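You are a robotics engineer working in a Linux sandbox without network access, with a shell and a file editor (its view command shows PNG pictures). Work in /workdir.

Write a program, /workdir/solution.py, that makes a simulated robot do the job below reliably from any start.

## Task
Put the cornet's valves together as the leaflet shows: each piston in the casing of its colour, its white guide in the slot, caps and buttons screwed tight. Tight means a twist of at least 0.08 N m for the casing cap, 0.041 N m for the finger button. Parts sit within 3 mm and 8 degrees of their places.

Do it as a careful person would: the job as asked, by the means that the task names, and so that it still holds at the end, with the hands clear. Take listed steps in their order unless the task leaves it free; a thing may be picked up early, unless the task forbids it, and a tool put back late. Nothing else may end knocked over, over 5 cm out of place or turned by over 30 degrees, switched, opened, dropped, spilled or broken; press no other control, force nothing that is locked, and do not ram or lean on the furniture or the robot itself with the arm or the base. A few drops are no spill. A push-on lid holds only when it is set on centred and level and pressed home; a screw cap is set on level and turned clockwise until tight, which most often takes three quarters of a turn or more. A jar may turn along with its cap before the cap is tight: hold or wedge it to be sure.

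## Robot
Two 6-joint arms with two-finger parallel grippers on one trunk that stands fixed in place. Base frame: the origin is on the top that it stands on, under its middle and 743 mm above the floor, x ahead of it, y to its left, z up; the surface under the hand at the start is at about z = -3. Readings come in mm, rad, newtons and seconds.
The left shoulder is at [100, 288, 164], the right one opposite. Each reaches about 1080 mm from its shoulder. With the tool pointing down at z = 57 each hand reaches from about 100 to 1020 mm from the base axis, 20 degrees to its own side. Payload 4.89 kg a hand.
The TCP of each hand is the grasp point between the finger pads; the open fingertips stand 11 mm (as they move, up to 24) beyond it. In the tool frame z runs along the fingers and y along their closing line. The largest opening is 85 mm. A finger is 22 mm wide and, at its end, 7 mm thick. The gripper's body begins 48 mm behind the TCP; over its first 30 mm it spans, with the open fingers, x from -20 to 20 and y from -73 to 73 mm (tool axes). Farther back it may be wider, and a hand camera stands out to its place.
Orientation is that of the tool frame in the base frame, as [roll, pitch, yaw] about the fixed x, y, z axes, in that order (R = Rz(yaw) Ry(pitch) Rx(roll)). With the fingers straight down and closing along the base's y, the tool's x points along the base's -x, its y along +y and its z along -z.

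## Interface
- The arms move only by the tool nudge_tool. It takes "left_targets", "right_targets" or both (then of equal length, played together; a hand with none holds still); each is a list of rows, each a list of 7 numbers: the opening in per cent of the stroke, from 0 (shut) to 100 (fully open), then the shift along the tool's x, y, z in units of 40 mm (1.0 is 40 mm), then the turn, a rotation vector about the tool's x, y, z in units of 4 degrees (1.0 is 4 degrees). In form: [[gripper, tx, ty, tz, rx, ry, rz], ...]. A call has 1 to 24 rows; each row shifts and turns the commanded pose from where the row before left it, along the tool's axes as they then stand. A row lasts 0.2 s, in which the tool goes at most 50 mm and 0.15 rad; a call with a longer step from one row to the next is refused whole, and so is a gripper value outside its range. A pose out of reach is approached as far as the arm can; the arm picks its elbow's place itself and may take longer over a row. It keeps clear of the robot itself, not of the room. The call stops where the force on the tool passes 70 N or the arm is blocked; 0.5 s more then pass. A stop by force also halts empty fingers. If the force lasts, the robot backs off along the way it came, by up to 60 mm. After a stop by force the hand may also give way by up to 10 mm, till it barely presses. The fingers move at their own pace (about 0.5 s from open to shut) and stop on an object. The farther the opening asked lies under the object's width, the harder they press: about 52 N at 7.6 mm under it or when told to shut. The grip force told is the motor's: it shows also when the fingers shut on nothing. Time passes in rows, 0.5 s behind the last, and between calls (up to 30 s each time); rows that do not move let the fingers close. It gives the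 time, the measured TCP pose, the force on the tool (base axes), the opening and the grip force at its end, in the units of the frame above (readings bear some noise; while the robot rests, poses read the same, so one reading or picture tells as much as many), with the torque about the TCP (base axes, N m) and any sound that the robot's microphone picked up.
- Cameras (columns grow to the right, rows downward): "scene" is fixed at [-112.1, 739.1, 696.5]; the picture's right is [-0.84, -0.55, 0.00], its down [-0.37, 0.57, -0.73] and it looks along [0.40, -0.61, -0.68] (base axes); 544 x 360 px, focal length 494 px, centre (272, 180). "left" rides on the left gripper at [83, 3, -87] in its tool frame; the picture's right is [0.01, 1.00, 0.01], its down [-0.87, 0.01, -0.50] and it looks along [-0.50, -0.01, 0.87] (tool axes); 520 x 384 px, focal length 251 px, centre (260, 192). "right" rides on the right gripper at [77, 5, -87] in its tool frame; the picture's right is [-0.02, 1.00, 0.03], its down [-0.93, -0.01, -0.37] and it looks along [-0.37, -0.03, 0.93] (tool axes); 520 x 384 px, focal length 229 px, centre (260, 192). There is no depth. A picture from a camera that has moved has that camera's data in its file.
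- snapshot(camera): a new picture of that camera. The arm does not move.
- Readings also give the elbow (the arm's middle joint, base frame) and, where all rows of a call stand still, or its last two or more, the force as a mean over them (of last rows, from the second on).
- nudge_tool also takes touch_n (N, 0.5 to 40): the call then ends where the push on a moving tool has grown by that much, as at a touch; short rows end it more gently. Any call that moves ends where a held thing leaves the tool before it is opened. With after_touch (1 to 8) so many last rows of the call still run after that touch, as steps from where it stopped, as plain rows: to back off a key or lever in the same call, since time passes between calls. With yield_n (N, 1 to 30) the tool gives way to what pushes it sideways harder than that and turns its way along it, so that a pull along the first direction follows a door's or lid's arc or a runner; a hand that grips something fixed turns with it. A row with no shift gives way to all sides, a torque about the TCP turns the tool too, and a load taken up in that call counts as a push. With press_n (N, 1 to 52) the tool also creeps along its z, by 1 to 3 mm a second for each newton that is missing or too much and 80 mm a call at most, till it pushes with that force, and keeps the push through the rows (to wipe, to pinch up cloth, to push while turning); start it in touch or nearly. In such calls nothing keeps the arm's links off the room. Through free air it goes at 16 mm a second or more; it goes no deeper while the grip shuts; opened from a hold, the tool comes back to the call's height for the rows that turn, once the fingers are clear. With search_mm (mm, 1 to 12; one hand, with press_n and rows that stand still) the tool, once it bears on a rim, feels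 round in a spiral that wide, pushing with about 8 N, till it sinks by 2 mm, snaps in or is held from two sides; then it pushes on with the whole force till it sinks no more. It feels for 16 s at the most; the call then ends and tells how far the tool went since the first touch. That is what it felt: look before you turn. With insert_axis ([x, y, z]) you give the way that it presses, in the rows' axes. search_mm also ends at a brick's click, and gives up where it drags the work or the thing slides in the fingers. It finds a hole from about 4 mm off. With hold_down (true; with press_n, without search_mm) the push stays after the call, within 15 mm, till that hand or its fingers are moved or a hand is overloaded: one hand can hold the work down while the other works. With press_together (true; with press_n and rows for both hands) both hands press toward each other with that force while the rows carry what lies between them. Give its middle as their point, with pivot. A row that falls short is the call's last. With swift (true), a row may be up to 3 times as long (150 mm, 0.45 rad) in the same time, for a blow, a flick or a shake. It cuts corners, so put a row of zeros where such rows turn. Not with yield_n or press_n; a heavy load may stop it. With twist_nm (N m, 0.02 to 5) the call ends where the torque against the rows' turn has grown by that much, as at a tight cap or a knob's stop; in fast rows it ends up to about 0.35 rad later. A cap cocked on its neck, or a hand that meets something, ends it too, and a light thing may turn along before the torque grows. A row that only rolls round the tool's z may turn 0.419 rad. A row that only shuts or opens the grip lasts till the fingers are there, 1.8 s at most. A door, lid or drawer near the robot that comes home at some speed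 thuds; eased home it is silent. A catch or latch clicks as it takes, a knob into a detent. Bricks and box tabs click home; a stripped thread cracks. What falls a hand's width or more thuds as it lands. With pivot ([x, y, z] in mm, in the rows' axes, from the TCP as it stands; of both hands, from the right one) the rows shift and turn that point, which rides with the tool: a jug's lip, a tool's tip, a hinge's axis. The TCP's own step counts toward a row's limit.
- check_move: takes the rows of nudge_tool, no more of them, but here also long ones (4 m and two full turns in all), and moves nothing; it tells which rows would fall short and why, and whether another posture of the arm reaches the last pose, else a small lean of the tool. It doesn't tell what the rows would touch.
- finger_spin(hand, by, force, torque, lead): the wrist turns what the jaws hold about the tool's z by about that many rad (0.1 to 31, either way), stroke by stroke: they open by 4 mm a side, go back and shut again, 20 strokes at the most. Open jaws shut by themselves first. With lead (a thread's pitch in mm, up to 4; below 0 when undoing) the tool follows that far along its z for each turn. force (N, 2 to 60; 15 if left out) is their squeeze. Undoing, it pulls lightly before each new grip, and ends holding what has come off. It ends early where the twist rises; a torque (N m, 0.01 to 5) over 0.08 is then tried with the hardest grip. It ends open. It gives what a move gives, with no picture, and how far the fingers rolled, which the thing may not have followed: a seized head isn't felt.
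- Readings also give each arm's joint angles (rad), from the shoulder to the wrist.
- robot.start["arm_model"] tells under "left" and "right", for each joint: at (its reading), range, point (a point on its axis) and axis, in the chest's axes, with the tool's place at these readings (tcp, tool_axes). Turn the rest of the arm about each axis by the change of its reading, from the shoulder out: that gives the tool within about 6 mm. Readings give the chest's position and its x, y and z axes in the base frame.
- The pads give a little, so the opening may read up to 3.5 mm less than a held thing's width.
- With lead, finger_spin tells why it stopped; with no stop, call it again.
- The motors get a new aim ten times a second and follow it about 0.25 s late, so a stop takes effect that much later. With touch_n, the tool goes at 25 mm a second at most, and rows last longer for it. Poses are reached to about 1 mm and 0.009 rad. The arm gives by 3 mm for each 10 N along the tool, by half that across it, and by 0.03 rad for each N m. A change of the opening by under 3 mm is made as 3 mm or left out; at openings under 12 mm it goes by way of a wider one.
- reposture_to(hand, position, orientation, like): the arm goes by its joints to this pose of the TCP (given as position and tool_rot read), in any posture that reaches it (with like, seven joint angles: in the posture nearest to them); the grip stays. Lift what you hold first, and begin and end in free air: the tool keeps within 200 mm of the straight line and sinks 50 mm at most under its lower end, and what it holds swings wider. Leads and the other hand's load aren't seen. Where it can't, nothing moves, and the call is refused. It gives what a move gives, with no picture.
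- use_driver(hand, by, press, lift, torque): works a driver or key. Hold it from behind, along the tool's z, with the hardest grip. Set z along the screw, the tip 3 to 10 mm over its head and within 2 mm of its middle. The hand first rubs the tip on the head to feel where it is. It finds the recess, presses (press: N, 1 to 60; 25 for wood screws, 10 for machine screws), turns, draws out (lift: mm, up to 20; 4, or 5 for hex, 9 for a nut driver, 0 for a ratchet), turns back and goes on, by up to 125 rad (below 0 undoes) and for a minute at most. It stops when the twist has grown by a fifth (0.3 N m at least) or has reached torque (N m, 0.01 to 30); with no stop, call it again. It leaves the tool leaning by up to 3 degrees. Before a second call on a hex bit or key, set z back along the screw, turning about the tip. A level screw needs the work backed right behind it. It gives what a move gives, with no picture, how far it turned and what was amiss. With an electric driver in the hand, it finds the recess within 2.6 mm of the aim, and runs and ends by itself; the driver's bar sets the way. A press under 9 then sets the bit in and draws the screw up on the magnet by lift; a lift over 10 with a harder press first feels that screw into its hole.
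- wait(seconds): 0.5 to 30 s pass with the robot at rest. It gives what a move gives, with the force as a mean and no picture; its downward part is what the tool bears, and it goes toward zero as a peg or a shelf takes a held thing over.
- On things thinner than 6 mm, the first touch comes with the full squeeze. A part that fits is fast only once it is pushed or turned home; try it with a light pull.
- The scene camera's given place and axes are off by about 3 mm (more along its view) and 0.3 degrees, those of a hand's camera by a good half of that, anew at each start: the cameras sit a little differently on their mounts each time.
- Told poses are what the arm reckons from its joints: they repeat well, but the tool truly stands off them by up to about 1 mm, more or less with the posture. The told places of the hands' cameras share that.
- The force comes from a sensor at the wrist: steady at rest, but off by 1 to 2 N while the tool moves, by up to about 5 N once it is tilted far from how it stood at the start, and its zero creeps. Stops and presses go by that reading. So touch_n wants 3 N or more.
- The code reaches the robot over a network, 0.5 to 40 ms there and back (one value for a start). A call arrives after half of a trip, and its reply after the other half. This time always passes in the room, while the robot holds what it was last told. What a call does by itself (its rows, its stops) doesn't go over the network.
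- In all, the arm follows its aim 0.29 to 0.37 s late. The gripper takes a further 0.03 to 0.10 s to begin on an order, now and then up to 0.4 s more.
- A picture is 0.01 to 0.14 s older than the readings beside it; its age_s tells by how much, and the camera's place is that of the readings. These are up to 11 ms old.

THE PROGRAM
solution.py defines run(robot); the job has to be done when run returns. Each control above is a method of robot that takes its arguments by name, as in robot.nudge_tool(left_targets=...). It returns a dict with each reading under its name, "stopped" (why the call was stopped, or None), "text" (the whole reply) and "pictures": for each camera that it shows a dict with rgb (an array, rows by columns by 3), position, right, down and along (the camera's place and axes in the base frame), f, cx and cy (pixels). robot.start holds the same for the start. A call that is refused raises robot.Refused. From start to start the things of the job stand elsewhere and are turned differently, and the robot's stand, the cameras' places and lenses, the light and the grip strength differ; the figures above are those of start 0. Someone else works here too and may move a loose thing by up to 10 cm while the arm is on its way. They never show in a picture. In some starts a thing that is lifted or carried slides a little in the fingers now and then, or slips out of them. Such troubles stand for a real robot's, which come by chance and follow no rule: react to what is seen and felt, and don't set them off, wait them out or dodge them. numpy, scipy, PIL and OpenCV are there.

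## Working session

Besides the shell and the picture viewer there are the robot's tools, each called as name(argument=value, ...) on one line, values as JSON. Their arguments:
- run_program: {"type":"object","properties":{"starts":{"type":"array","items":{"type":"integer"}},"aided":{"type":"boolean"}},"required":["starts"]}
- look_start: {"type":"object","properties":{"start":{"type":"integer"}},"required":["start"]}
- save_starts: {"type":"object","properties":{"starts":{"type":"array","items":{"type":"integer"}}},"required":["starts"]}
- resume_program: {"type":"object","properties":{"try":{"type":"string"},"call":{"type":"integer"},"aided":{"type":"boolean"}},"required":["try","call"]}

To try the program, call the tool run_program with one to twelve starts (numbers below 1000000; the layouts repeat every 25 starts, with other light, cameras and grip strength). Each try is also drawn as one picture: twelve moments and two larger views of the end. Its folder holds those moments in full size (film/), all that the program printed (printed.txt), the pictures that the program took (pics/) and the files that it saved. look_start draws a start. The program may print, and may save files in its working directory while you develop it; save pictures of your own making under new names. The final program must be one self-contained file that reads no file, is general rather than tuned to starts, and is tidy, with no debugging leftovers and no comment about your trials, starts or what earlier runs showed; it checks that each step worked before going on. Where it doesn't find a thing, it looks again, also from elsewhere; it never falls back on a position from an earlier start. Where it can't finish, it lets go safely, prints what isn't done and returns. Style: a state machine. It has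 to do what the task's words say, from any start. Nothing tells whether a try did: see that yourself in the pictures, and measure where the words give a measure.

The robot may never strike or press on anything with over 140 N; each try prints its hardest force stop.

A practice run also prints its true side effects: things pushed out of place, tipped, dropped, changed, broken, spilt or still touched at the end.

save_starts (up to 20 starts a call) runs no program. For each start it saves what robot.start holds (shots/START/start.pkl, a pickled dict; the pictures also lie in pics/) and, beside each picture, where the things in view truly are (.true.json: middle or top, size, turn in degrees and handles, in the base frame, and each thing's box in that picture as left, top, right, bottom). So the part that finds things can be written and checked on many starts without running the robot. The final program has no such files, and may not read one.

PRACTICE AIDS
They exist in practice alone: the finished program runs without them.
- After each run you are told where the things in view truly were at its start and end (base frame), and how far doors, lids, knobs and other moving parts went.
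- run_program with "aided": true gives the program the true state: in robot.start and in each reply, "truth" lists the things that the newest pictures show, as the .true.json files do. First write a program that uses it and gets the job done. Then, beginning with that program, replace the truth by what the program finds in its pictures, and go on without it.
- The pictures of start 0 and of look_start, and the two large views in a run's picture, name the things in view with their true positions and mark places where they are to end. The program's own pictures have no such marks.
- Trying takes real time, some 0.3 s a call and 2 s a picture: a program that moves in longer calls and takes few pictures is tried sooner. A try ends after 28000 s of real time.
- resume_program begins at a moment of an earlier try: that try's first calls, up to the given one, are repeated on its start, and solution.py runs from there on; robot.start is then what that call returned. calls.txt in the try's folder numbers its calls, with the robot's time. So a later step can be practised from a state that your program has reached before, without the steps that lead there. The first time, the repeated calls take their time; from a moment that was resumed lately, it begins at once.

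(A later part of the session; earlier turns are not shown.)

```bash
cd /workdir && cat dev/src/m_arm.py
```

```text
# ---------------------------------------------------------------------------------- moving the arms

class Setback(Exception):
    """A step did not work out; the state machine goes on from what it then sees and feels."""


SQUEEZE = 4.5                # how far under a part's width the fingers are told to close
GIVE = 0.4                   # mm that arm and pads yield for each newton along the tool; half that across it
TRAVEL_MARGIN = 12.0
OVER_SMALL_PARTS, OVER_PISTONS = 58.0, 125.0
SELF_MARGIN = 28.0
SHOULDER_ROOM = 90.0
SHOULDER_TUCKED_IN = 0.25   # from this swing on, the shoulder is turned away from the work
TRAVEL_WEIGHTS = np.array([1.0, 1.0, 0.8, 0.5, 0.5, 0.15])
DETOUR = 0.3                # what a posture costs more each time that a way through it was found blocked


def parked(swing):
    """Joint angles with the arm drawn back and the hand high over the table."""
    return np.array([swing, -0.38, 0.8, 0.42, math.pi / 2, 0.0])


class Arm:
    """One arm with its gripper and camera. It keeps track of the commanded pose, which rows are relative to."""

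    def __init__(self, robot, readings, bench, name):
        self.robot, self.readings, self.bench, self.name, self.side = robot, readings, bench, name, SIDES[name]
        self.aim, self.opening = self.pose, self.gap
        self.unloaded = self.read("wrist_force")
        self.other = None
        self.held = None        # the part in the fingers, in the tool frame
        self.mount_error = np.zeros(6)
        self.cornet = None      # where this arm's own camera sees it

    def read(self, what):
        return np.array(self.readings[f"{self.name}_{what}"], float)

    @property
    def pose(self):
        return Pose(self.read("position"), Rotation.from_euler("xyz", self.read("tool_rot")).as_matrix())

    @property
    def gap(self):
        return float(np.clip(self.read("finger_gap"), 0, FULL_OPENING))

    @property
    def load(self):
        """The force on the tool, less what the sensor last read in free air."""
        return self.read("wrist_force") - self.unloaded

    @property
    def joints(self):
        return joint_angles(self.side, self.aim)

    def links(self):
        return arm_shape(self.side, self.joints)[1]

    def look(self):
        self.readings.update(self.robot.wait(seconds=0.8))
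        picture = self.robot.snapshot(camera=self.name)["pictures"][self.name]
        arms = [Cone(a - r * unit(b - a), b + r * unit(b - a), r + 8) for arm in (self, self.other) for a, b, r in arm.links()[:3]]
        return View(picture, self.pose, self.gap, self.mount_error, arms)

    # Plain moves

    def follow(self, path, opening=None, push=None, **limits):
        """Plays the poses, pushing with that many newtons at most. Gives why it stopped early, or None."""
        self.opening = self.opening if opening is None else float(opening)
        for first in range(0, len(path), 24):
            piece = path[first:first + 24]
            if push:
                limits["touch_n"] = float(np.clip(push + self.load @ unit(piece.p[-1] - self.aim.p), 3, 40))
            try:
                reply = self.robot.nudge_tool(**self.rows(piece), **limits)
            except self.robot.Refused as refusal:
                raise Setback(f"a move was refused: {refusal}")
            self.readings.update(reply)
            load = norm(self.load)
            relieved = self.pose.backed(GIVE * self.load @ self.pose.R[:, 2] * (load > 6))
            miss = norm(relieved.p - piece.p[-1])
            if reply["stopped"] or miss > 8 + GIVE * load or norm(self.pose.turn_to(piece[-1])) > 4:
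                self.aim = relieved
                return reply["stopped"] or "the arm fell short"
            self.aim = piece[-1].toward(self.pose, 0.5 * (load < 1.5))
            if miss > 3:        # the robot has given way after an earlier stop
                self.aim = self.aim.backed(-self.aim.into(relieved.p)[2])
        return None

    def rows(self, path):
        starts = Pose.stack([self.aim, path])
        rows = [[100 * self.opening / FULL_OPENING, *start.into(end.p) / 40, *start.turn_to(end) / 4] for start, end in zip(starts, path)]
        return {f"{self.name}_targets": np.array(rows).tolist()}

    def move(self, goal, **limits):
        return self.follow(line_between(self.aim, goal), **limits)

    def grip(self, opening):
        self.follow(Pose.stack([self.aim] * 3), opening)

    def go(self, path):
        """Follows a path through free air."""
        stopped = self.follow(path)
        if stopped:
            raise Setback(f"the {self.name} arm was stopped on its way: {stopped}")
        self.unloaded = self.read("wrist_force")
        self.check_hold()

    def feel(self, goal, push, step=5.0):
        """Moves toward the goal till it pushes with that many newtons. Tells whether that ended the move."""
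        stopped = self.follow(line_between(self.aim, goal, step), push=push)
        self.check_hold()
        if stopped and "asked" not in stopped:
            raise Setback(f"the {self.name} arm was stopped: {stopped}")
        return bool(stopped)

    def close_on(self, part):
        """Shuts the fingers. Tells whether something as wide as the part is between them."""
        self.grip(max(part.width - SQUEEZE, 0))
        return self.grips(part)

    def grips(self, part):
        return abs(self.gap - part.width) < 2.2

    def check_hold(self):
        if self.held and not self.grips(self.held):
            raise Setback(f"the {self.held.kind.name} has left the fingers")

    def let_go(self, opening):
        self.held = None
        self.grip(opening)

    # Room to move

    def hand(self, opening, held=None):
        return np.concatenate([hand_spheres(opening)] + ([held.spheres()] if held else []))

    def body(self, joints, hand):
        """Centres and radii of spheres round the hand, the wrist and the long links."""
        tool, links = arm_shape(self.side, joints)
        wrist = np.concatenate([beads(*link, 4) for link in links[5:8]], -2)
        rest = np.concatenate([beads(*link, count) for link, count in zip(links[2:5], (9, 3, 9))], -2)
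        return (tool.out(hand[:, :3]), hand[:, 3]), (wrist[..., :3], wrist[..., 3]), (rest[..., :3], rest[..., 3])

    def least_swing(self, solids):
        """How far outward the arm may swing before its shoulder, which then comes forward, gets near something."""
        swings = np.arange(SHOULDER_TUCKED_IN, -2.0, -0.02)
        shoulder = beads(*arm_shape(self.side, np.outer(swings, np.eye(6)[0]))[1][1], 4)[..., :3]
        free = (distance_to(solids, shoulder, SHOULDER_ROOM).min(-1) >= SHOULDER_ROOM) & bool(self.bench.cornet)
        return swings[max(np.cumprod(free).sum() - 1, 0)]

    def can_stand(self, joints, hand):
        """Which of these postures keep the joints in range and the arm off the robot and the bench."""
        fine = ((joints > JOINT_LOW) & (joints < JOINT_HIGH)).all(-1)
        solids = self.bench.solids()
        fine &= joints[:, 0] > min(self.least_swing(solids), self.joints[0] - 0.002)
        if fine.any():
            groups, links = self.body(joints[fine], hand), arm_shape(self.side, joints[fine])[1]
            *post, thickness = self.other.links()[0]
            pairs = [*itertools.product(groups, (MAST, (*post, thickness + 5))), *itertools.product(groups[:2], links[:3])]
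            spare = [(distance_to_segment(centres, start[..., None, :], end[..., None, :]) - radii - radius).min(-1) - SELF_MARGIN
                     for (centres, radii), (start, end, radius) in pairs]
            spare += [(distance_to(solids, centres, 80.0) - radii).min(-1) - 18 for centres, radii in groups[1:]]
            fine[fine] = np.min(spare, 0) > 0
        return fine

    def passes(self, joints, hand, links):
        """Which of these postures keep clear of these links of the other arm."""
        gaps = [(distance_to_segment(centres, start, end) - radii - radius).min(-1)
                for centres, radii in self.body(joints, hand) for start, end, radius in links]
        return np.min(gaps, 0) > 32

    @staticmethod
    def clearance(poses, hand, solids):
        return (distance_to(solids, poses.out(hand[:, :3]), 60.0) - hand[:, 3]).min(-1)

    def headroom(self, poses, hand):
        """How high the hand passes over parts that are not accounted for, which may stand anywhere."""
        tall = self.bench.lacks_piston and not (self.held or self.other.held)
        return poses.out(hand[:, :3])[..., 2].min(-1) - self.bench.level - (OVER_PISTONS if tall else OVER_SMALL_PARTS)

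    def sweep(self, start, end, pace=1.0):
        """Joint angles from start to end, a row apart at that share of the full speed."""
        count = 1
        while True:
            joints = np.linspace(start, end, count + 1)
            poses = arm_shape(self.side, joints)[0]
            turns = Rotation.from_matrix(np.swapaxes(poses.R[:-1], 1, 2) @ poses.R[1:]).magnitude()
            excess = max(norm(np.diff(poses.p, axis=0)).max() / 36, turns.max() / 0.13) / pace
            if excess <= 1:
                return joints
            count = math.ceil(count * excess)

    def roadmap(self, goal, hand, solids):
        """Postures to pass through on the way to a pose, the present one and the goal's first, and the hand's room at each."""
        ends, rng = Pose.stack([self.aim, goal]), np.random.default_rng(0)
        stops = [ends] + [ends.shifted(rise * UP) for rise in (30, 70, 130, 200, 280, 360)] + [ends.backed(50), ends.backed(120)]
        stops.append(Pose(rng.uniform((180, -400, 240), (600, 400, 480), (40, 3)), tool_axes(rng.uniform(-170, 170, 40))))
        for back in np.linspace(15, 110, 24):
            lean = Rotation.from_rotvec(rng.normal(0, 0.003 * back, 3)).as_matrix()
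            stops.append(Pose(ends.backed(back).p + rng.normal(0, 0.1 * back, 3), ends.R @ lean))
        stops = Pose.stack(stops)
        nodes, margins = joint_angles(self.side, stops), self.clearance(stops, hand, solids)
        usable = self.can_stand(nodes, hand) & (margins > TRAVEL_MARGIN)
        usable[usable] = self.passes(nodes[usable], hand, self.other.links())
        usable[:2] = True
        return nodes[usable], np.minimum(margins[usable] - 1.5, TRAVEL_MARGIN)

    def routes(self, goal):
        """Free ways to a pose, the shortest first. The roadmap's edges are checked only when a way leads along them."""
        hand, solids = self.hand(self.gap, self.held), self.bench.solids()
        nodes, margins = self.roadmap(goal, hand, solids)
        costs = norm((nodes[:, None] - nodes) * TRAVEL_WEIGHTS) + 0.05

        def has_room(joints):
            return self.can_stand(joints, hand).all() and self.passes(joints, hand, self.other.links()).all()

        @functools.cache
        def is_free(a, b):
            joints = np.linspace(nodes[a], nodes[b], 3 * len(self.sweep(nodes[a], nodes[b])))[1:]
            poses = arm_shape(self.side, joints)[0]
            headroom = self.headroom(poses, hand)
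            return (headroom.min() > min(headroom[0], headroom[-1], 0) - 10
                    and self.clearance(poses, hand, solids).min() > min(margins[a], margins[b])
                    and has_room(joints[norm((joints - nodes[0]) * TRAVEL_WEIGHTS) > getaway]))

        getaway = 0 if has_room(nodes[:1]) else 0.06
        for _ in range(400):
            before, chain = dijkstra(costs, indices=1, return_predecessors=True)[1], [0]
            if before[0] < 0:
                return
            while chain[-1] != 1:
                chain.append(before[chain[-1]])
            edges = sorted(zip(chain, chain[1:]), key=min)
            struck = next((edge for edge in edges if not is_free(*edge)), None)
            if not struck:
                legs = [self.sweep(nodes[a], nodes[b], np.clip(margins[[a, b]].min() / 8, 0.3, 1)) for a, b in zip(chain, chain[1:])]
                yield arm_shape(self.side, np.concatenate([leg[1:] for leg in legs]))[0]
                struck = max(edges, key=costs.item)
            costs[struck] = costs[struck[::-1]] = 0
            costs[struck, :] += DETOUR * (costs[struck, :] > 0)

    def go_round(self, onward):
        """Goes to the first of these poses, if the robot too finds the way and the other poses in reach."""
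        for path in itertools.islice(self.routes(onward[0]), 5):
            if self.robot_agrees(Pose.stack([path, onward])):
                self.go(path)
                return True
        return False

    def robot_agrees(self, path):
        """Asks the robot whether it reaches the path, thinned to one call."""
        thinned = path[np.unique(np.linspace(0, len(path) - 1, 24).round().astype(int))]
        try:
            return "fall short" not in self.robot.check_move(**self.rows(thinned))["text"]
        except self.robot.Refused:
            return False

    def back_off(self):
        """Draws the hand upward or backward till it and what it holds are in free air."""
        solids, hand = self.bench.solids(), self.hand(self.gap, self.held)

        def worth(path):
            grazing = np.minimum.accumulate(np.minimum(self.clearance(path, hand_spheres(self.opening), solids) + 1, 0))
            room = np.minimum(self.clearance(path, hand, solids), TRAVEL_MARGIN + 3) + np.minimum(self.headroom(path, hand), 0) / 10
            return room + 20 * grazing + 20 * self.can_stand(joint_angles(self.side, path), hand)

        paths = [self.aim.shifted(np.outer(np.arange(0, 141, 7), way)) for way in (UP, -self.aim.R[:, 2])]
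        path = max(paths, key=lambda path: worth(path).max())
        self.follow(path[1:1 + np.argmax(worth(path))])

    def park(self, suits=lambda links: True):
        """Lifts the arm out of the way, to a posture whose links suit. Tells whether there was one."""
        for swing in (0.3, 0.1, -0.1, -0.3, 0.7, -0.7, 1.1, 1.5, 2.0, 2.6):
            joints = parked(swing)
            if not suits(arm_shape(self.side, joints)[1]) or not self.can_stand(joints[None], self.hand(self.opening))[0]:
                continue
            if np.abs(joints - self.joints).max() < 0.02 or self.go_round(arm_shape(self.side, joints[None])[0]):
                return True
        return False

    def travel(self, goal, then=None, opening=None):
        """Goes to the goal, from where the poses 'then' have to be in reach too. Tells whether there was a way."""
        onward = Pose.stack([goal] if then is None else [goal, then])
        joints, hand = joint_angles(self.side, onward), self.hand(self.gap if opening is None else opening, self.held)
        if not self.can_stand(joints, hand).all():
            return False
        if self.other.aim.p[2] < 500 or not self.passes(joints, hand, self.other.links()).all():
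            if not self.other.park(lambda links: self.passes(joints, hand, links).all()):
                return False
        if opening is not None and opening < self.opening:
            self.grip(opening)
        if not self.go_round(onward):
            return False
        if opening is not None and opening > self.opening:
            self.grip(opening)
        return True

    # Looking closely

    def viewpoints(self, target, radius, pitches, without):
        """Poses from which the camera sees a ball round the target, the way to the camera at each, and how good the view is."""
        yaw, pitch, depth = np.array(list(itertools.product(range(0, 360, 15), pitches, (45, 70, 105, 150, 210)))).T
        poses = Pose.putting(np.c_[38 - 0.25 * depth, 0 * depth, depth], target, tool_axes(yaw, pitch))
        hand, solids = self.hand(FULL_OPENING), self.bench.solids()
        poses = poses[self.clearance(poses, hand, solids) > TRAVEL_MARGIN + 3]
        poses = poses[self.headroom(poses, hand) > 0]
        poses = poses[self.can_stand(joint_angles(self.side, poses), hand + (0, 0, 0, 8))]
        sights = poses.out(CAMERA_PLACE) - target
        rim = target + radius * np.r_[heading(np.arange(0, 360, 60)), [UP]]
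        rays = rim[:, None] + unit(sights[:, None] + target - rim)[:, :, None] * np.arange(8, 170, 8)[:, None]
        hidden = distance_to(self.bench.solids(without), rays, 10.0) < 1
        for start, end, thickness in arm_shape(self.side, joint_angles(self.side, poses))[1][:3]:
            hidden |= distance_to_segment(rays, start[:, None, None], end[:, None, None]) < thickness + 5
        return poses, unit(sights), (1.02 - hidden.any(-1).mean(-1)) ** 3 / norm(sights)

    def look_around(self, target, radius, count, pitches=(-20, 0, 20, 40), without=None, side=None):
        """Takes close pictures of a place from different sides, or from as near as it can to one side."""
        poses, sights, worth = self.viewpoints(target, radius, pitches, without)
        if side is not None:
            worth *= np.exp(-(angle_between(sights, side) / 30) ** 2)
        views = []
        for _ in range(count + 8):
            if len(views) == count or not worth.any():
                break
            best = np.argmax(worth)
            if self.travel(poses[best], opening=FULL_OPENING):
                views.append(self.look())
                worth *= np.minimum(angle_between(sights, sights[best]) / 55, 1)
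            worth[angle_between(sights, sights[best]) < 8] = 0
        return views
```

```bash
cd /workdir && cat dev/src/f_parts.py dev/src/n_plans.py
```

```text
# ---------------------------------------------------------------------------- recognising the parts

# What a probe adds to the evidence: weights of the edge along it, of any edge, of tangled edges; and a constant.
EDGE, QUIET, TANGLED = (1.5, -0.5, 0, -0.22), (0, -0.5, 0, 0.13), (0, 0, 0.6, -0.17)
COIL, COIL_OUTLINE = (0.2, 0.2, 0.4, -0.28), (1.0, 0, 0, -0.22)
VIEW_ANGLES = np.arange(0, 181, 4)


@functools.cache
def probes(kind):
    """Where a part shows edges and where it shows none, in a frame whose x is turned toward the camera.

    Gives the probes' places, directions and scoring, and their weights for each angle between axis and sight.
    """
    rows = []

    def ring(height, radius, scoring, weight, outside=False, step=3.0):
        ways = heading(np.linspace(0, 360, max(8, round(2 * math.pi * radius / step)), endpoint=False))
        rows.extend((radius * way + height * UP, np.cross(UP, way), scoring, weight * 2 * math.pi * radius / len(ways), outside) for way in ways)

    for height, radius, weight in kind.rings:
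        ring(height, radius, EDGE, weight)
    for height, radius in kind.plain:
        ring(height, radius, QUIET, 1, step=5)
    for low, high, radius in kind.sections:
        count = max(3, round((high - low) / 5))
        for height, sign in itertools.product(np.linspace(low, high, 2 * count + 1)[1::2], (-1, 1)):
            rows.append(((0, sign * radius, height), UP, COIL_OUTLINE if kind is SPRING else EDGE, (high - low) / count, False))
            rows.append(((0, sign * (radius + 3.5), height), UP, QUIET, (high - low) / count, True))
            if kind is SPRING:
                rows.extend(((x, sign * y, height), EY, COIL, 3, False) for x, y in ((0, 5), (4, 2), (-4, 2)))
        ring(low - 2.5, radius + 2.5, QUIET, 1, True, 5)
        ring(high + 2.5, radius + 2.5, QUIET, 1, True, 5)
    if kind is BUTTON:
        ring(6, 5.5, TANGLED, 1)
    places, ways, scoring, lengths, outside = (np.array(column, float) for column in zip(*rows))
    sights = heading(VIEW_ANGLES)[:, [1, 2, 0]]
    solids = [Cone(low * UP, high * UP, radius) for low, high, radius in kind.sections]
    gaps = np.array([distance_to(solids, places[:, None] + sight * np.arange(-40, 40, 0.5)[:, None]) for sight in sights])
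    shown = np.where(outside, gaps.min(-1) > 2.3, (gaps[..., 80:].min(-1) > -0.25) | (scoring[:, 2] > 0) & (kind is SPRING))
    return places - kind.height / 2 * UP, ways, scoring, shown * lengths * norm(np.cross(ways, sights[:, None]))


def evidence(views, kind, size, centres, axes, smear=0.0):
    """How strongly the views speak for a part at each of these centres; axes is one axis or one for each centre."""
    places, ways, scoring, weights = probes(kind)
    sums = []
    for view in views:
        sight = unit(view.camera.p - centres)
        frames = np.swapaxes(axes_round(axes, sight + 1e-6), -1, -2)
        edges = view.edges(round(2 * smear * view.focal / norm(view.camera.p - centres.mean(0))) / 2)
        along, strength, tangle, clear = view.read_edges(edges, centres[:, None] + size * places @ frames, ways @ frames)
        values = along * scoring[:, 0] + strength * scoring[:, 1] + tangle * scoring[:, 2] + clear * scoring[:, 3]
        index = angle_between(axes, sight)[:, None] / VIEW_ANGLES[1] * 0.9999
        below = index[:, 0].astype(int)
        sums.append(dot(values, weights[below] * (1 - index % 1) + weights[below + 1] * (index % 1)))
    return np.mean(np.minimum(sums, np.sort(sums, 0)[-min(2, len(views))] + 15), 0) - kind.chance / (1 + smear)


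def refine(views, part, shift, lean, supports=()):
    """The part moved and tilted, by about that many mm and degrees, to where it matches best and rests on the supports."""
    sideways = np.radians(across(part.axis))
    hull = part.spheres()[:, :3] - part.centre

    def score(rows, smear):
        centres, axes = part.centre + rows[:, :3], unit(part.axis + rows[:, 3:] @ sideways)
        total = evidence(views, part.kind, part.size, centres, axes, smear)
        if supports:
            turns = Rotation.from_rotvec(np.cross(part.axis, axes)).as_matrix()
            gaps = distance_to(supports, Pose(centres, turns).out(hull), 12.0).min(-1)
            leaning = np.abs(angle_between(axes, UP)[:, None] - part.kind.rests).min(-1)
            total -= 6 * np.maximum(np.abs(gaps) - 1.2, 0) + np.minimum(0.5 * leaning, 6)
        return total

    best, spread = np.zeros(5), np.r_[np.broadcast_to(shift, 3), lean, lean]
    for smear, share in ((0.8, 1), (0, 0.35)):
        best, strength = maximise(lambda rows: score(rows, smear), best, share * spread, 5, 100)
    part = replace(part, centre=part.centre + best[:3], axis=unit(part.axis + best[3:] @ sideways), strength=strength)
    return coloured(views, part) if part.kind is PISTON else part


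def coloured(views, piston):
    """The piston with the colour of its band. Many straight edges look like a lying piston, but have no such band."""
    band, metal = (tint_of(views, piston.at(height), 8.3 * piston.size, piston.axis) for height in (52, 30))
    vivid = np.clip((norm(band) + (band - metal) @ unit(band) - 0.24) / 0.14, piston.tilt < 20, 1)
    return replace(piston, colour=name_colours([band])[0], guide=None, strength=piston.strength * vivid)


def resting_height(kind, axis):
    """How high a part's centre is over its lowest point."""
    return np.max([radius * norm(axis[..., :2]) - (height - kind.height / 2) * axis[..., 2]
                   for *ends, radius in kind.sections for height in ends], 0)


def resting_axes(kind):
    """The ways that a part may stand, lie or lean, in groups."""
    if kind is PISTON:
        return [[UP]] + [unit(heading(np.arange(0, 360, 8)) + slope * UP) for slope in (0, 0.2, -0.2, 0.6)]
    if kind is SPRING:
        return [[UP], heading(np.arange(0, 180, 15))]
    lying, leaning = heading(np.arange(0, 360, 24)), unit(UP + 0.45 * heading(np.arange(0, 360, 45)))
    return [[UP], [-UP], lying, np.r_[leaning, -leaning]] + [unit(UP + 1.3 * lying)] * (kind is BUTTON)


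def best_guess(views, bench, spot, kind, axes, step):
    """The best match for a part that rests near a spot with one of these axes."""
    around = grid(*[np.arange(-12, 13, step)] * 2)
    floor = spot * [1, 1, 0] + around[norm(around) < 11.5]
    floor[:, 2] = bench.floor(floor)
    axes = np.repeat(axes, len(floor), 0)
    centres = np.resize(floor, axes.shape) + bench.size * np.outer(resting_height(kind, axes), UP)
    centres -= 10 * (kind is PISTON) * axes * [1, 1, 0]       # what catches the eye is its coloured end
    scores = evidence(views, kind, bench.size, centres, axes, 1.0) - math.log(len(axes) / len(floor))
    return Part(kind, bench.size, centres[np.argmax(scores)], axes[np.argmax(scores)], strength=scores.max())


def recognise(views, bench, spot, kinds, hasty=False):
    """The likeliest part near a spot."""
    supports = [solid for solid in bench.fixed if solid.distance(spot) < 80]
    guesses = [best_guess(views, bench, spot, kind, axes, 3 if hasty else 2) for kind in kinds for axes in resting_axes(kind)]
    if hasty:
        guesses = [strongest(guesses)]
        if guesses[0].strength < -7:
            return guesses[0]
    return strongest(refine(views, guess, (1.5, 1.5, 2), 2.5 if guess.kind is PISTON else 7, supports) for guess in guesses)


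def fit_rack(views, bench):
    """Moves the rack to where its pistons match best. Tells whether they do."""
    places = np.array([piston.centre for piston in bench.racked_pistons()])
    views = sorted(views, key=lambda view: norm(view.camera.p - places[1]) / (view.sample(view.clear_of(), places).mean() + 0.01))[:4]
    shifts = grid(*[np.arange(-24, 25, 1.5)] * 2).reshape(-1, 3)
    scores = np.mean([evidence(views, PISTON, bench.size, place + shifts, UP, 1.0) for place in places], 0)
    shift = shifts[np.argmax(scores)]
    bench.rack = replace(bench.rack, origin=bench.rack.origin + shift)
    return scores.max() > scores[norm(shifts - shift) > 6].max() + CONVINCING


def strongest(parts):
    return max(parts, key=lambda part: part.strength)


def tangled_spots(views, clears, spots, wanted):
    """Those of the wanted spots of a grid where the edges are most tangled, as they are on the small parts."""
    maps = [np.dstack([view.edges(1.5)[..., 3] * clear, clear]) for view, clear in zip(views, clears)]
    tangle = np.max([mean_over(views, maps, spots + height * UP, 1.0) for height in (6, 12, 20)], 0)
    peaks = (tangle == ndimage.maximum_filter(tangle, 7)) & (tangle > 0.05) & wanted
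    return list(spots[peaks][np.argsort(-tangle[peaks])][:30 + 3 * len(views)])


def guess_at(views, clears, bench, spot, kinds):
    """What may lie near a spot. It counts for less where few views show it."""
    showing = [view for view, clear in zip(views, clears) if view.sample(clear, spot + 8 * UP) > 0.9]
    guess = recognise(sorted(showing or views, key=lambda view: norm(view.camera.p - spot))[:6], bench, spot, kinds, hasty=True)
    return replace(guess, strength=guess.strength * np.clip((len(showing) - 1) / 3, 0, 1))


def guide_profile(views, piston):
    """For the ways round a piston: how much whiter it is there than on both sides, and how squarely it is seen."""
    ways = heading(np.arange(360))[:, :2] @ np.array(across(piston.axis))
    points = np.array([piston.at(height) + GUIDE_RADIUS * piston.size * ways for height in GUIDE_HEIGHTS])
    contrasts, facings = [], []
    for view in views:
        white = ndimage.uniform_filter1d(view.sample(np.log(view.rgb.min(-1) + np.float32(12)), points).mean(0), 17, mode="wrap")
        sides = np.array([np.roll(white, 21), np.roll(white, -21)])
        contrasts.append(white - (sides.max(0) + sides.mean(0)) / 2)
        sight = unit(view.camera.p - points.mean((0, 1)))
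        facings.append(ways @ sight / max(norm(np.cross(sight, piston.axis)), 0.55) * view.sample(view.past_hand, points[0]))
    weights = np.maximum(np.array(facings) - 0.45, 0) ** 2
    return ways, np.sum(weights * contrasts, 0) / (weights.sum(0) + 0.02), np.max(facings, 0)


def seen_in_hand(view, hold):
    """How a part sits between the pads: as before, unless the picture shows clearly that it has slid or tipped."""
    pinch, spread = hold.at(hold.kind.height - hold.kind.bite / 2), np.array([2.5, 14.0, 5.0])

    def moved(rows):
        turns = turn(EY, rows[..., 2])
        return pinch + rows[..., :2] @ [np.cross(EY, hold.axis), hold.axis] + turns @ (hold.centre - pinch), turns @ hold.axis

    def score(rows, smear=0.0):
        centres, axes = moved(rows)
        match = evidence([view], hold.kind, hold.size, view.tool.out(centres), axes @ view.tool.R.T, smear)
        return match - 3 * np.abs(rows / spread).sum(-1)

    rng = np.random.default_rng(0)
    unmoved = score(rng.uniform(-1, 1, (200, 3)) * (1.2, 1.5, 1.0)).max()
    rows = rng.laplace(0, 0.8 * spread, (5000, 3))
    fits = [maximise(score, row, (1, 1.5, 1.5), 6, 100) for row in rows[np.argsort(-score(rows, 0.8))[:5]]]
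    best, match = max(fits, key=lambda fit: fit[1])
    centre, axis = moved(best)
    seen = replace(hold, centre=centre, axis=axis)
    return seen if match > unmoved + 4 and norm(seen.at(0) - hold.at(0)) > 3.5 else hold


# --------------------------------------------------------------- planning how to take and put a part

ALL_ROUND = np.arange(0, 360, 15)
OVER_THE_VALVES = 50.0
AT_EASE = np.array([0.6, -0.3, 1.15, 0.85, math.pi / 2, 0.0])      # joint angles


@dataclass(frozen=True)
class Visit:
    """A pose at which the fingers close or open, and the free pose from which a straight move leads to it."""
    pose: Pose
    hover: Pose
    opening: float
    push: float = 4.0       # newtons at which that move counts as blocked

    def is_like(self, other):
        return norm(self.pose.p - other.pose.p) < 10 and norm(self.pose.turn_to(other.pose)) < 12


@functools.cache
def holds(kind, size):
    """Ways for a part to sit between the pads, in the tool frame; the square and central ones come first."""
    low, high, radius = kind.sections[-1]
    tip, usual, ranked = fingertip(2 * radius * size), kind.bite * size / 2, []
    for lean, ahead, back in itertools.product(range(-170, 181, 10), (0, -2, 2, -4, 4, -7, 7, -9, 9), (usual, 6.5, 2.8, 1.6, 0.8, 0)):
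        axis, pinch = turn(EY, lean) @ -UP, np.array([ahead, 0, tip - back])
        hold = Part(kind, size, pinch - (kind.height - kind.bite) / 2 * size * axis, axis)
        line = hold.at(np.arange(low, high, 0.25)[:, None])
        bite = np.count_nonzero((np.abs(line[:, 0]) < PAD_HALF_WIDTH) & (line[:, 2] < tip)) / 4
        if bite >= 6:
            ranked.append((abs(lean) + 3 * abs(ahead) + 3 * abs(back - usual), hold))
    return [hold for _, hold in sorted(ranked, key=lambda entry: entry[0])]


def placings(hold, centre, axis, ways):
    """Tool poses that give a held part this centre and axis and turn its guide, or else the closing line, these ways."""
    mark = EY if hold.guide is None else hold.guide
    return Pose.putting(hold.centre, centre, axes_round(axis, ways) @ axes_round(hold.axis, mark).T)


def working_hand(width, opening):
    """The room that the hand needs to close on a part; all but the pads get a margin."""
    spheres = np.concatenate([*finger_pieces(width), hand_spheres(opening)])
    return spheres + np.outer(spheres[:, 3] > 0, (0, 0, 0, 2))


def visits(arm, poses, hold, solids, rise, spares=(14, 8)):
    """Those of the poses at which the hand has room to close or open round the part, the handiest first."""
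    poses = poses[poses.R[:, 2, 2] < -0.45]
    for opening in (max(hold.width + spare, 13) for spare in spares):
        hand = working_hand(hold.width, opening)
        gaps = distance_to(solids, poses.out(hand[:, :3]), 55.0) - hand[:, 3]
        free = gaps.min(-1) > 1
        joints = joint_angles(arm.side, poses[free])
        if np.isnan(joints).any(-1).all():
            continue
        effort = np.log(1 + np.exp(-gaps[free] / 4).sum(-1)) + 0.5 * norm((joints - AT_EASE) * TRAVEL_WEIGHTS)
        order = np.argsort(effort)
        for pose in poses[free][order][arm.can_stand(joints[order], hand)]:
            overhangs = [solid for solid in solids if solid.bounds[0, 2] > pose.out(hold.top)[2]]
            for way in (UP, -pose.R[:, 2]):
                path = line_between(pose, pose.shifted(rise * way), 6)
                if (abs(way @ pose.R[:, 1]) < 0.1 and arm.clearance(path, hand, solids).min() > 1
                        and arm.clearance(path, hold.spheres(), overhangs).min() > 1
                        and arm.can_stand(joint_angles(arm.side, path[-1:]), hand)[0]):
                    yield Visit(pose, path[-1], opening)
                    break
                if hold.kind is PISTON:     # it comes out of a hole
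                    break
        poses = poses[~free]


def fittings(arm, hold, valve, solids):
    """Visits that bring a held part as near to its seat in the valve as the fingers can."""
    kind, cornet = hold.kind, arm.cornet
    if kind.twist and hold.tilt < 172 or kind is PISTON and hold.guide is None:
        return
    spins = np.array([SLOT] if kind is PISTON else [0, 180] if kind.twist else ALL_ROUND)
    for foot in {SPRING: (-20, -17), PISTON: (-61,)}.get(kind, (kind.seat,)):
        poses = placings(hold, valve.at(cornet, foot + kind.height / 2), UP, heading(cornet.yaw + spins))
        for visit in visits(arm, poses, hold, solids, (OVER_THE_VALVES - foot) * hold.size, (6,)):
            if norm((visit.hover.p - visit.pose.p)[:2]) < 0.1:
                yield visit


def free_spots(arm, without=None):
    """Empty places on the table where this arm can work from straight above."""
    bench = arm.bench
    spots = grid(np.arange(140, 520, 20), np.arange(-440, 441, 20), bench.level).reshape(-1, 3)
    spots = spots[arm.can_stand(joint_angles(arm.side, Pose.putting(30 * UP, spots, tool_axes(0))), hand_spheres(FULL_OPENING))]
    room = distance_to(bench.solids(without)[1:], spots + 10 * UP, 70.0)
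    worth = room - np.abs(norm((spots - arm_base(arm.side))[:, :2]) - 480) / 10
    chosen = []
    for spot in spots[np.argsort(-np.where(room > 35, worth, -np.inf))][:np.count_nonzero(room > 35)]:
        if len(chosen) < 3 and all(norm(spot - other) > 90 for other in chosen):
            chosen.append(spot)
    return chosen


STANCES = ((0, 0), (0, 1.5), (0, 3), (0, 4.5), (90, 0), (90, 2.5), (100, 2.5), (100, 5), (180, 0), (180, 3))   # the best first


def restings(arm, hold, stance, spots, solids):
    """Visits that set a held part down on one of the spots: with that tilt, and that high over the table."""
    tilt, drop = stance
    closings, hand = heading(ALL_ROUND), working_hand(hold.width, hold.width + 8)
    axes = turn(closings, -tilt * np.sign(hold.axis[0] or 1)) @ UP
    for spot in spots:
        centres = spot + np.outer(resting_height(hold.kind, axes) * hold.size + drop, UP)
        poses = placings(replace(hold, guide=None), centres, axes, closings)
        if arm.clearance(poses[0], hand, solids[:1]) < 1:
            return
        if 0 < tilt < 180:      # it has to lie so that the hand can then come at it from its top
            later = Pose.putting(25 * UP, spot + 25 * UP, tool_axes(bearing(axes), -55))
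            poses = poses[arm.can_stand(joint_angles(arm.side, later), hand) & (arm.clearance(later, hand, solids) > 8)]
        yield from visits(arm, poses, hold, solids, 45)


def grasps(arms, part, valve, most=None):
    """Arms and visits that take a part: first so that it can be fitted at once, then so that it can be stood up."""
    solids, spares = arms[0].bench.solids(part), (8,) if part.kind is PISTON else (14, 8)
    closings = turn(part.axis, ALL_ROUND) @ unit(np.cross(part.axis, UP) + 1e-6 * EY)
    rise, takes = max(45, 0.9 * part.kind.height * part.size * part.axis[2]), []
    for hold, arm in itertools.product(holds(part.kind, part.size)[:most], arms):
        for number, visit in enumerate(visits(arm, placings(hold, part.centre, part.axis, closings), hold, solids, rise, spares)):
            if number == 0:
                takes.append((arm, hold, visit))
            fits = any(fittings(arm, part.seen_from(visit.pose), valve, solids))
            if fits:
                yield arm, visit
            if part.guide is None and (not fits or number == 2):
                break
    spots = {arm: free_spots(arm, part) for arm in arms}
    for stance, (arm, hold, visit) in itertools.product(STANCES, takes):
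        if any(restings(arm, hold, stance, spots[arm], solids)):
            yield arm, visit
    if not most:
        yield from ((arm, visit) for arm in arms for visit in pinches(arm, part, solids))


def pinches(arm, part, solids):
    """Visits at which just the pads' ends get at a part in a tight corner; the fingers may brush its sides."""
    low, high, _ = part.kind.sections[-1]
    opening = max(part.width + 4, 13)
    hand = np.concatenate([*finger_pieces(part.width), hand_spheres(opening)])
    least, most = np.array([(-200, 200), (-200, 200), (low + 2, high - 2), (-9, 9), (0, 6), (0, 1)]).T

    def approaches(rows, distances):
        spin, lean, along, ahead, back, climb = np.clip(rows, least, most).T
        axes = turn(part.axis, spin) @ axes_round(-part.axis, across(part.axis)[0]) @ turn(EY, lean)
        poses = Pose.putting(np.c_[ahead, 0 * ahead, fingertip(part.width) - back], part.at(along[:, None]), axes)
        way = unit(-axes[..., 2] * (1 - np.outer(1 - climb, UP)))
        return [poses.shifted(distance * way) for distance in distances]

    def room(rows, distances=(0, 8, 16, 28)):
        return np.min([arm.clearance(poses, hand, solids) - distance / 12 for poses, distance in zip(approaches(rows, distances), distances)], 0)

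    def worth(rows):
        stands = sum(arm.can_stand(joint_angles(arm.side, poses), hand) * 1 for poses in approaches(rows, (0, 28)))
        return np.minimum(room(rows), 2.5) + 10 * (stands - 2) + 0.1 * np.minimum(rows[:, 4], 10 - np.abs(rows[:, 3])).clip(-9, 3)

    seeds = np.random.default_rng(0).uniform(least, most, (12000, len(least)))
    seeds = seeds[approaches(seeds, (0,))[0].R[:, 2, 2] < -0.3]
    seeds = seeds[np.argsort(-room(seeds, (0,)))[:200]]
    for row, score in sorted((maximise(worth, seed, (6, 6, 1, 2, 1.5, 0.3)) for seed in seeds[np.argsort(-worth(seeds))[:4]]),
                             key=lambda found: -found[1]):
        if score > -0.8:
            pose, hover = approaches(row[None], (0, 28))
            yield Visit(pose[0], hover[0], opening, push=15.0)
```

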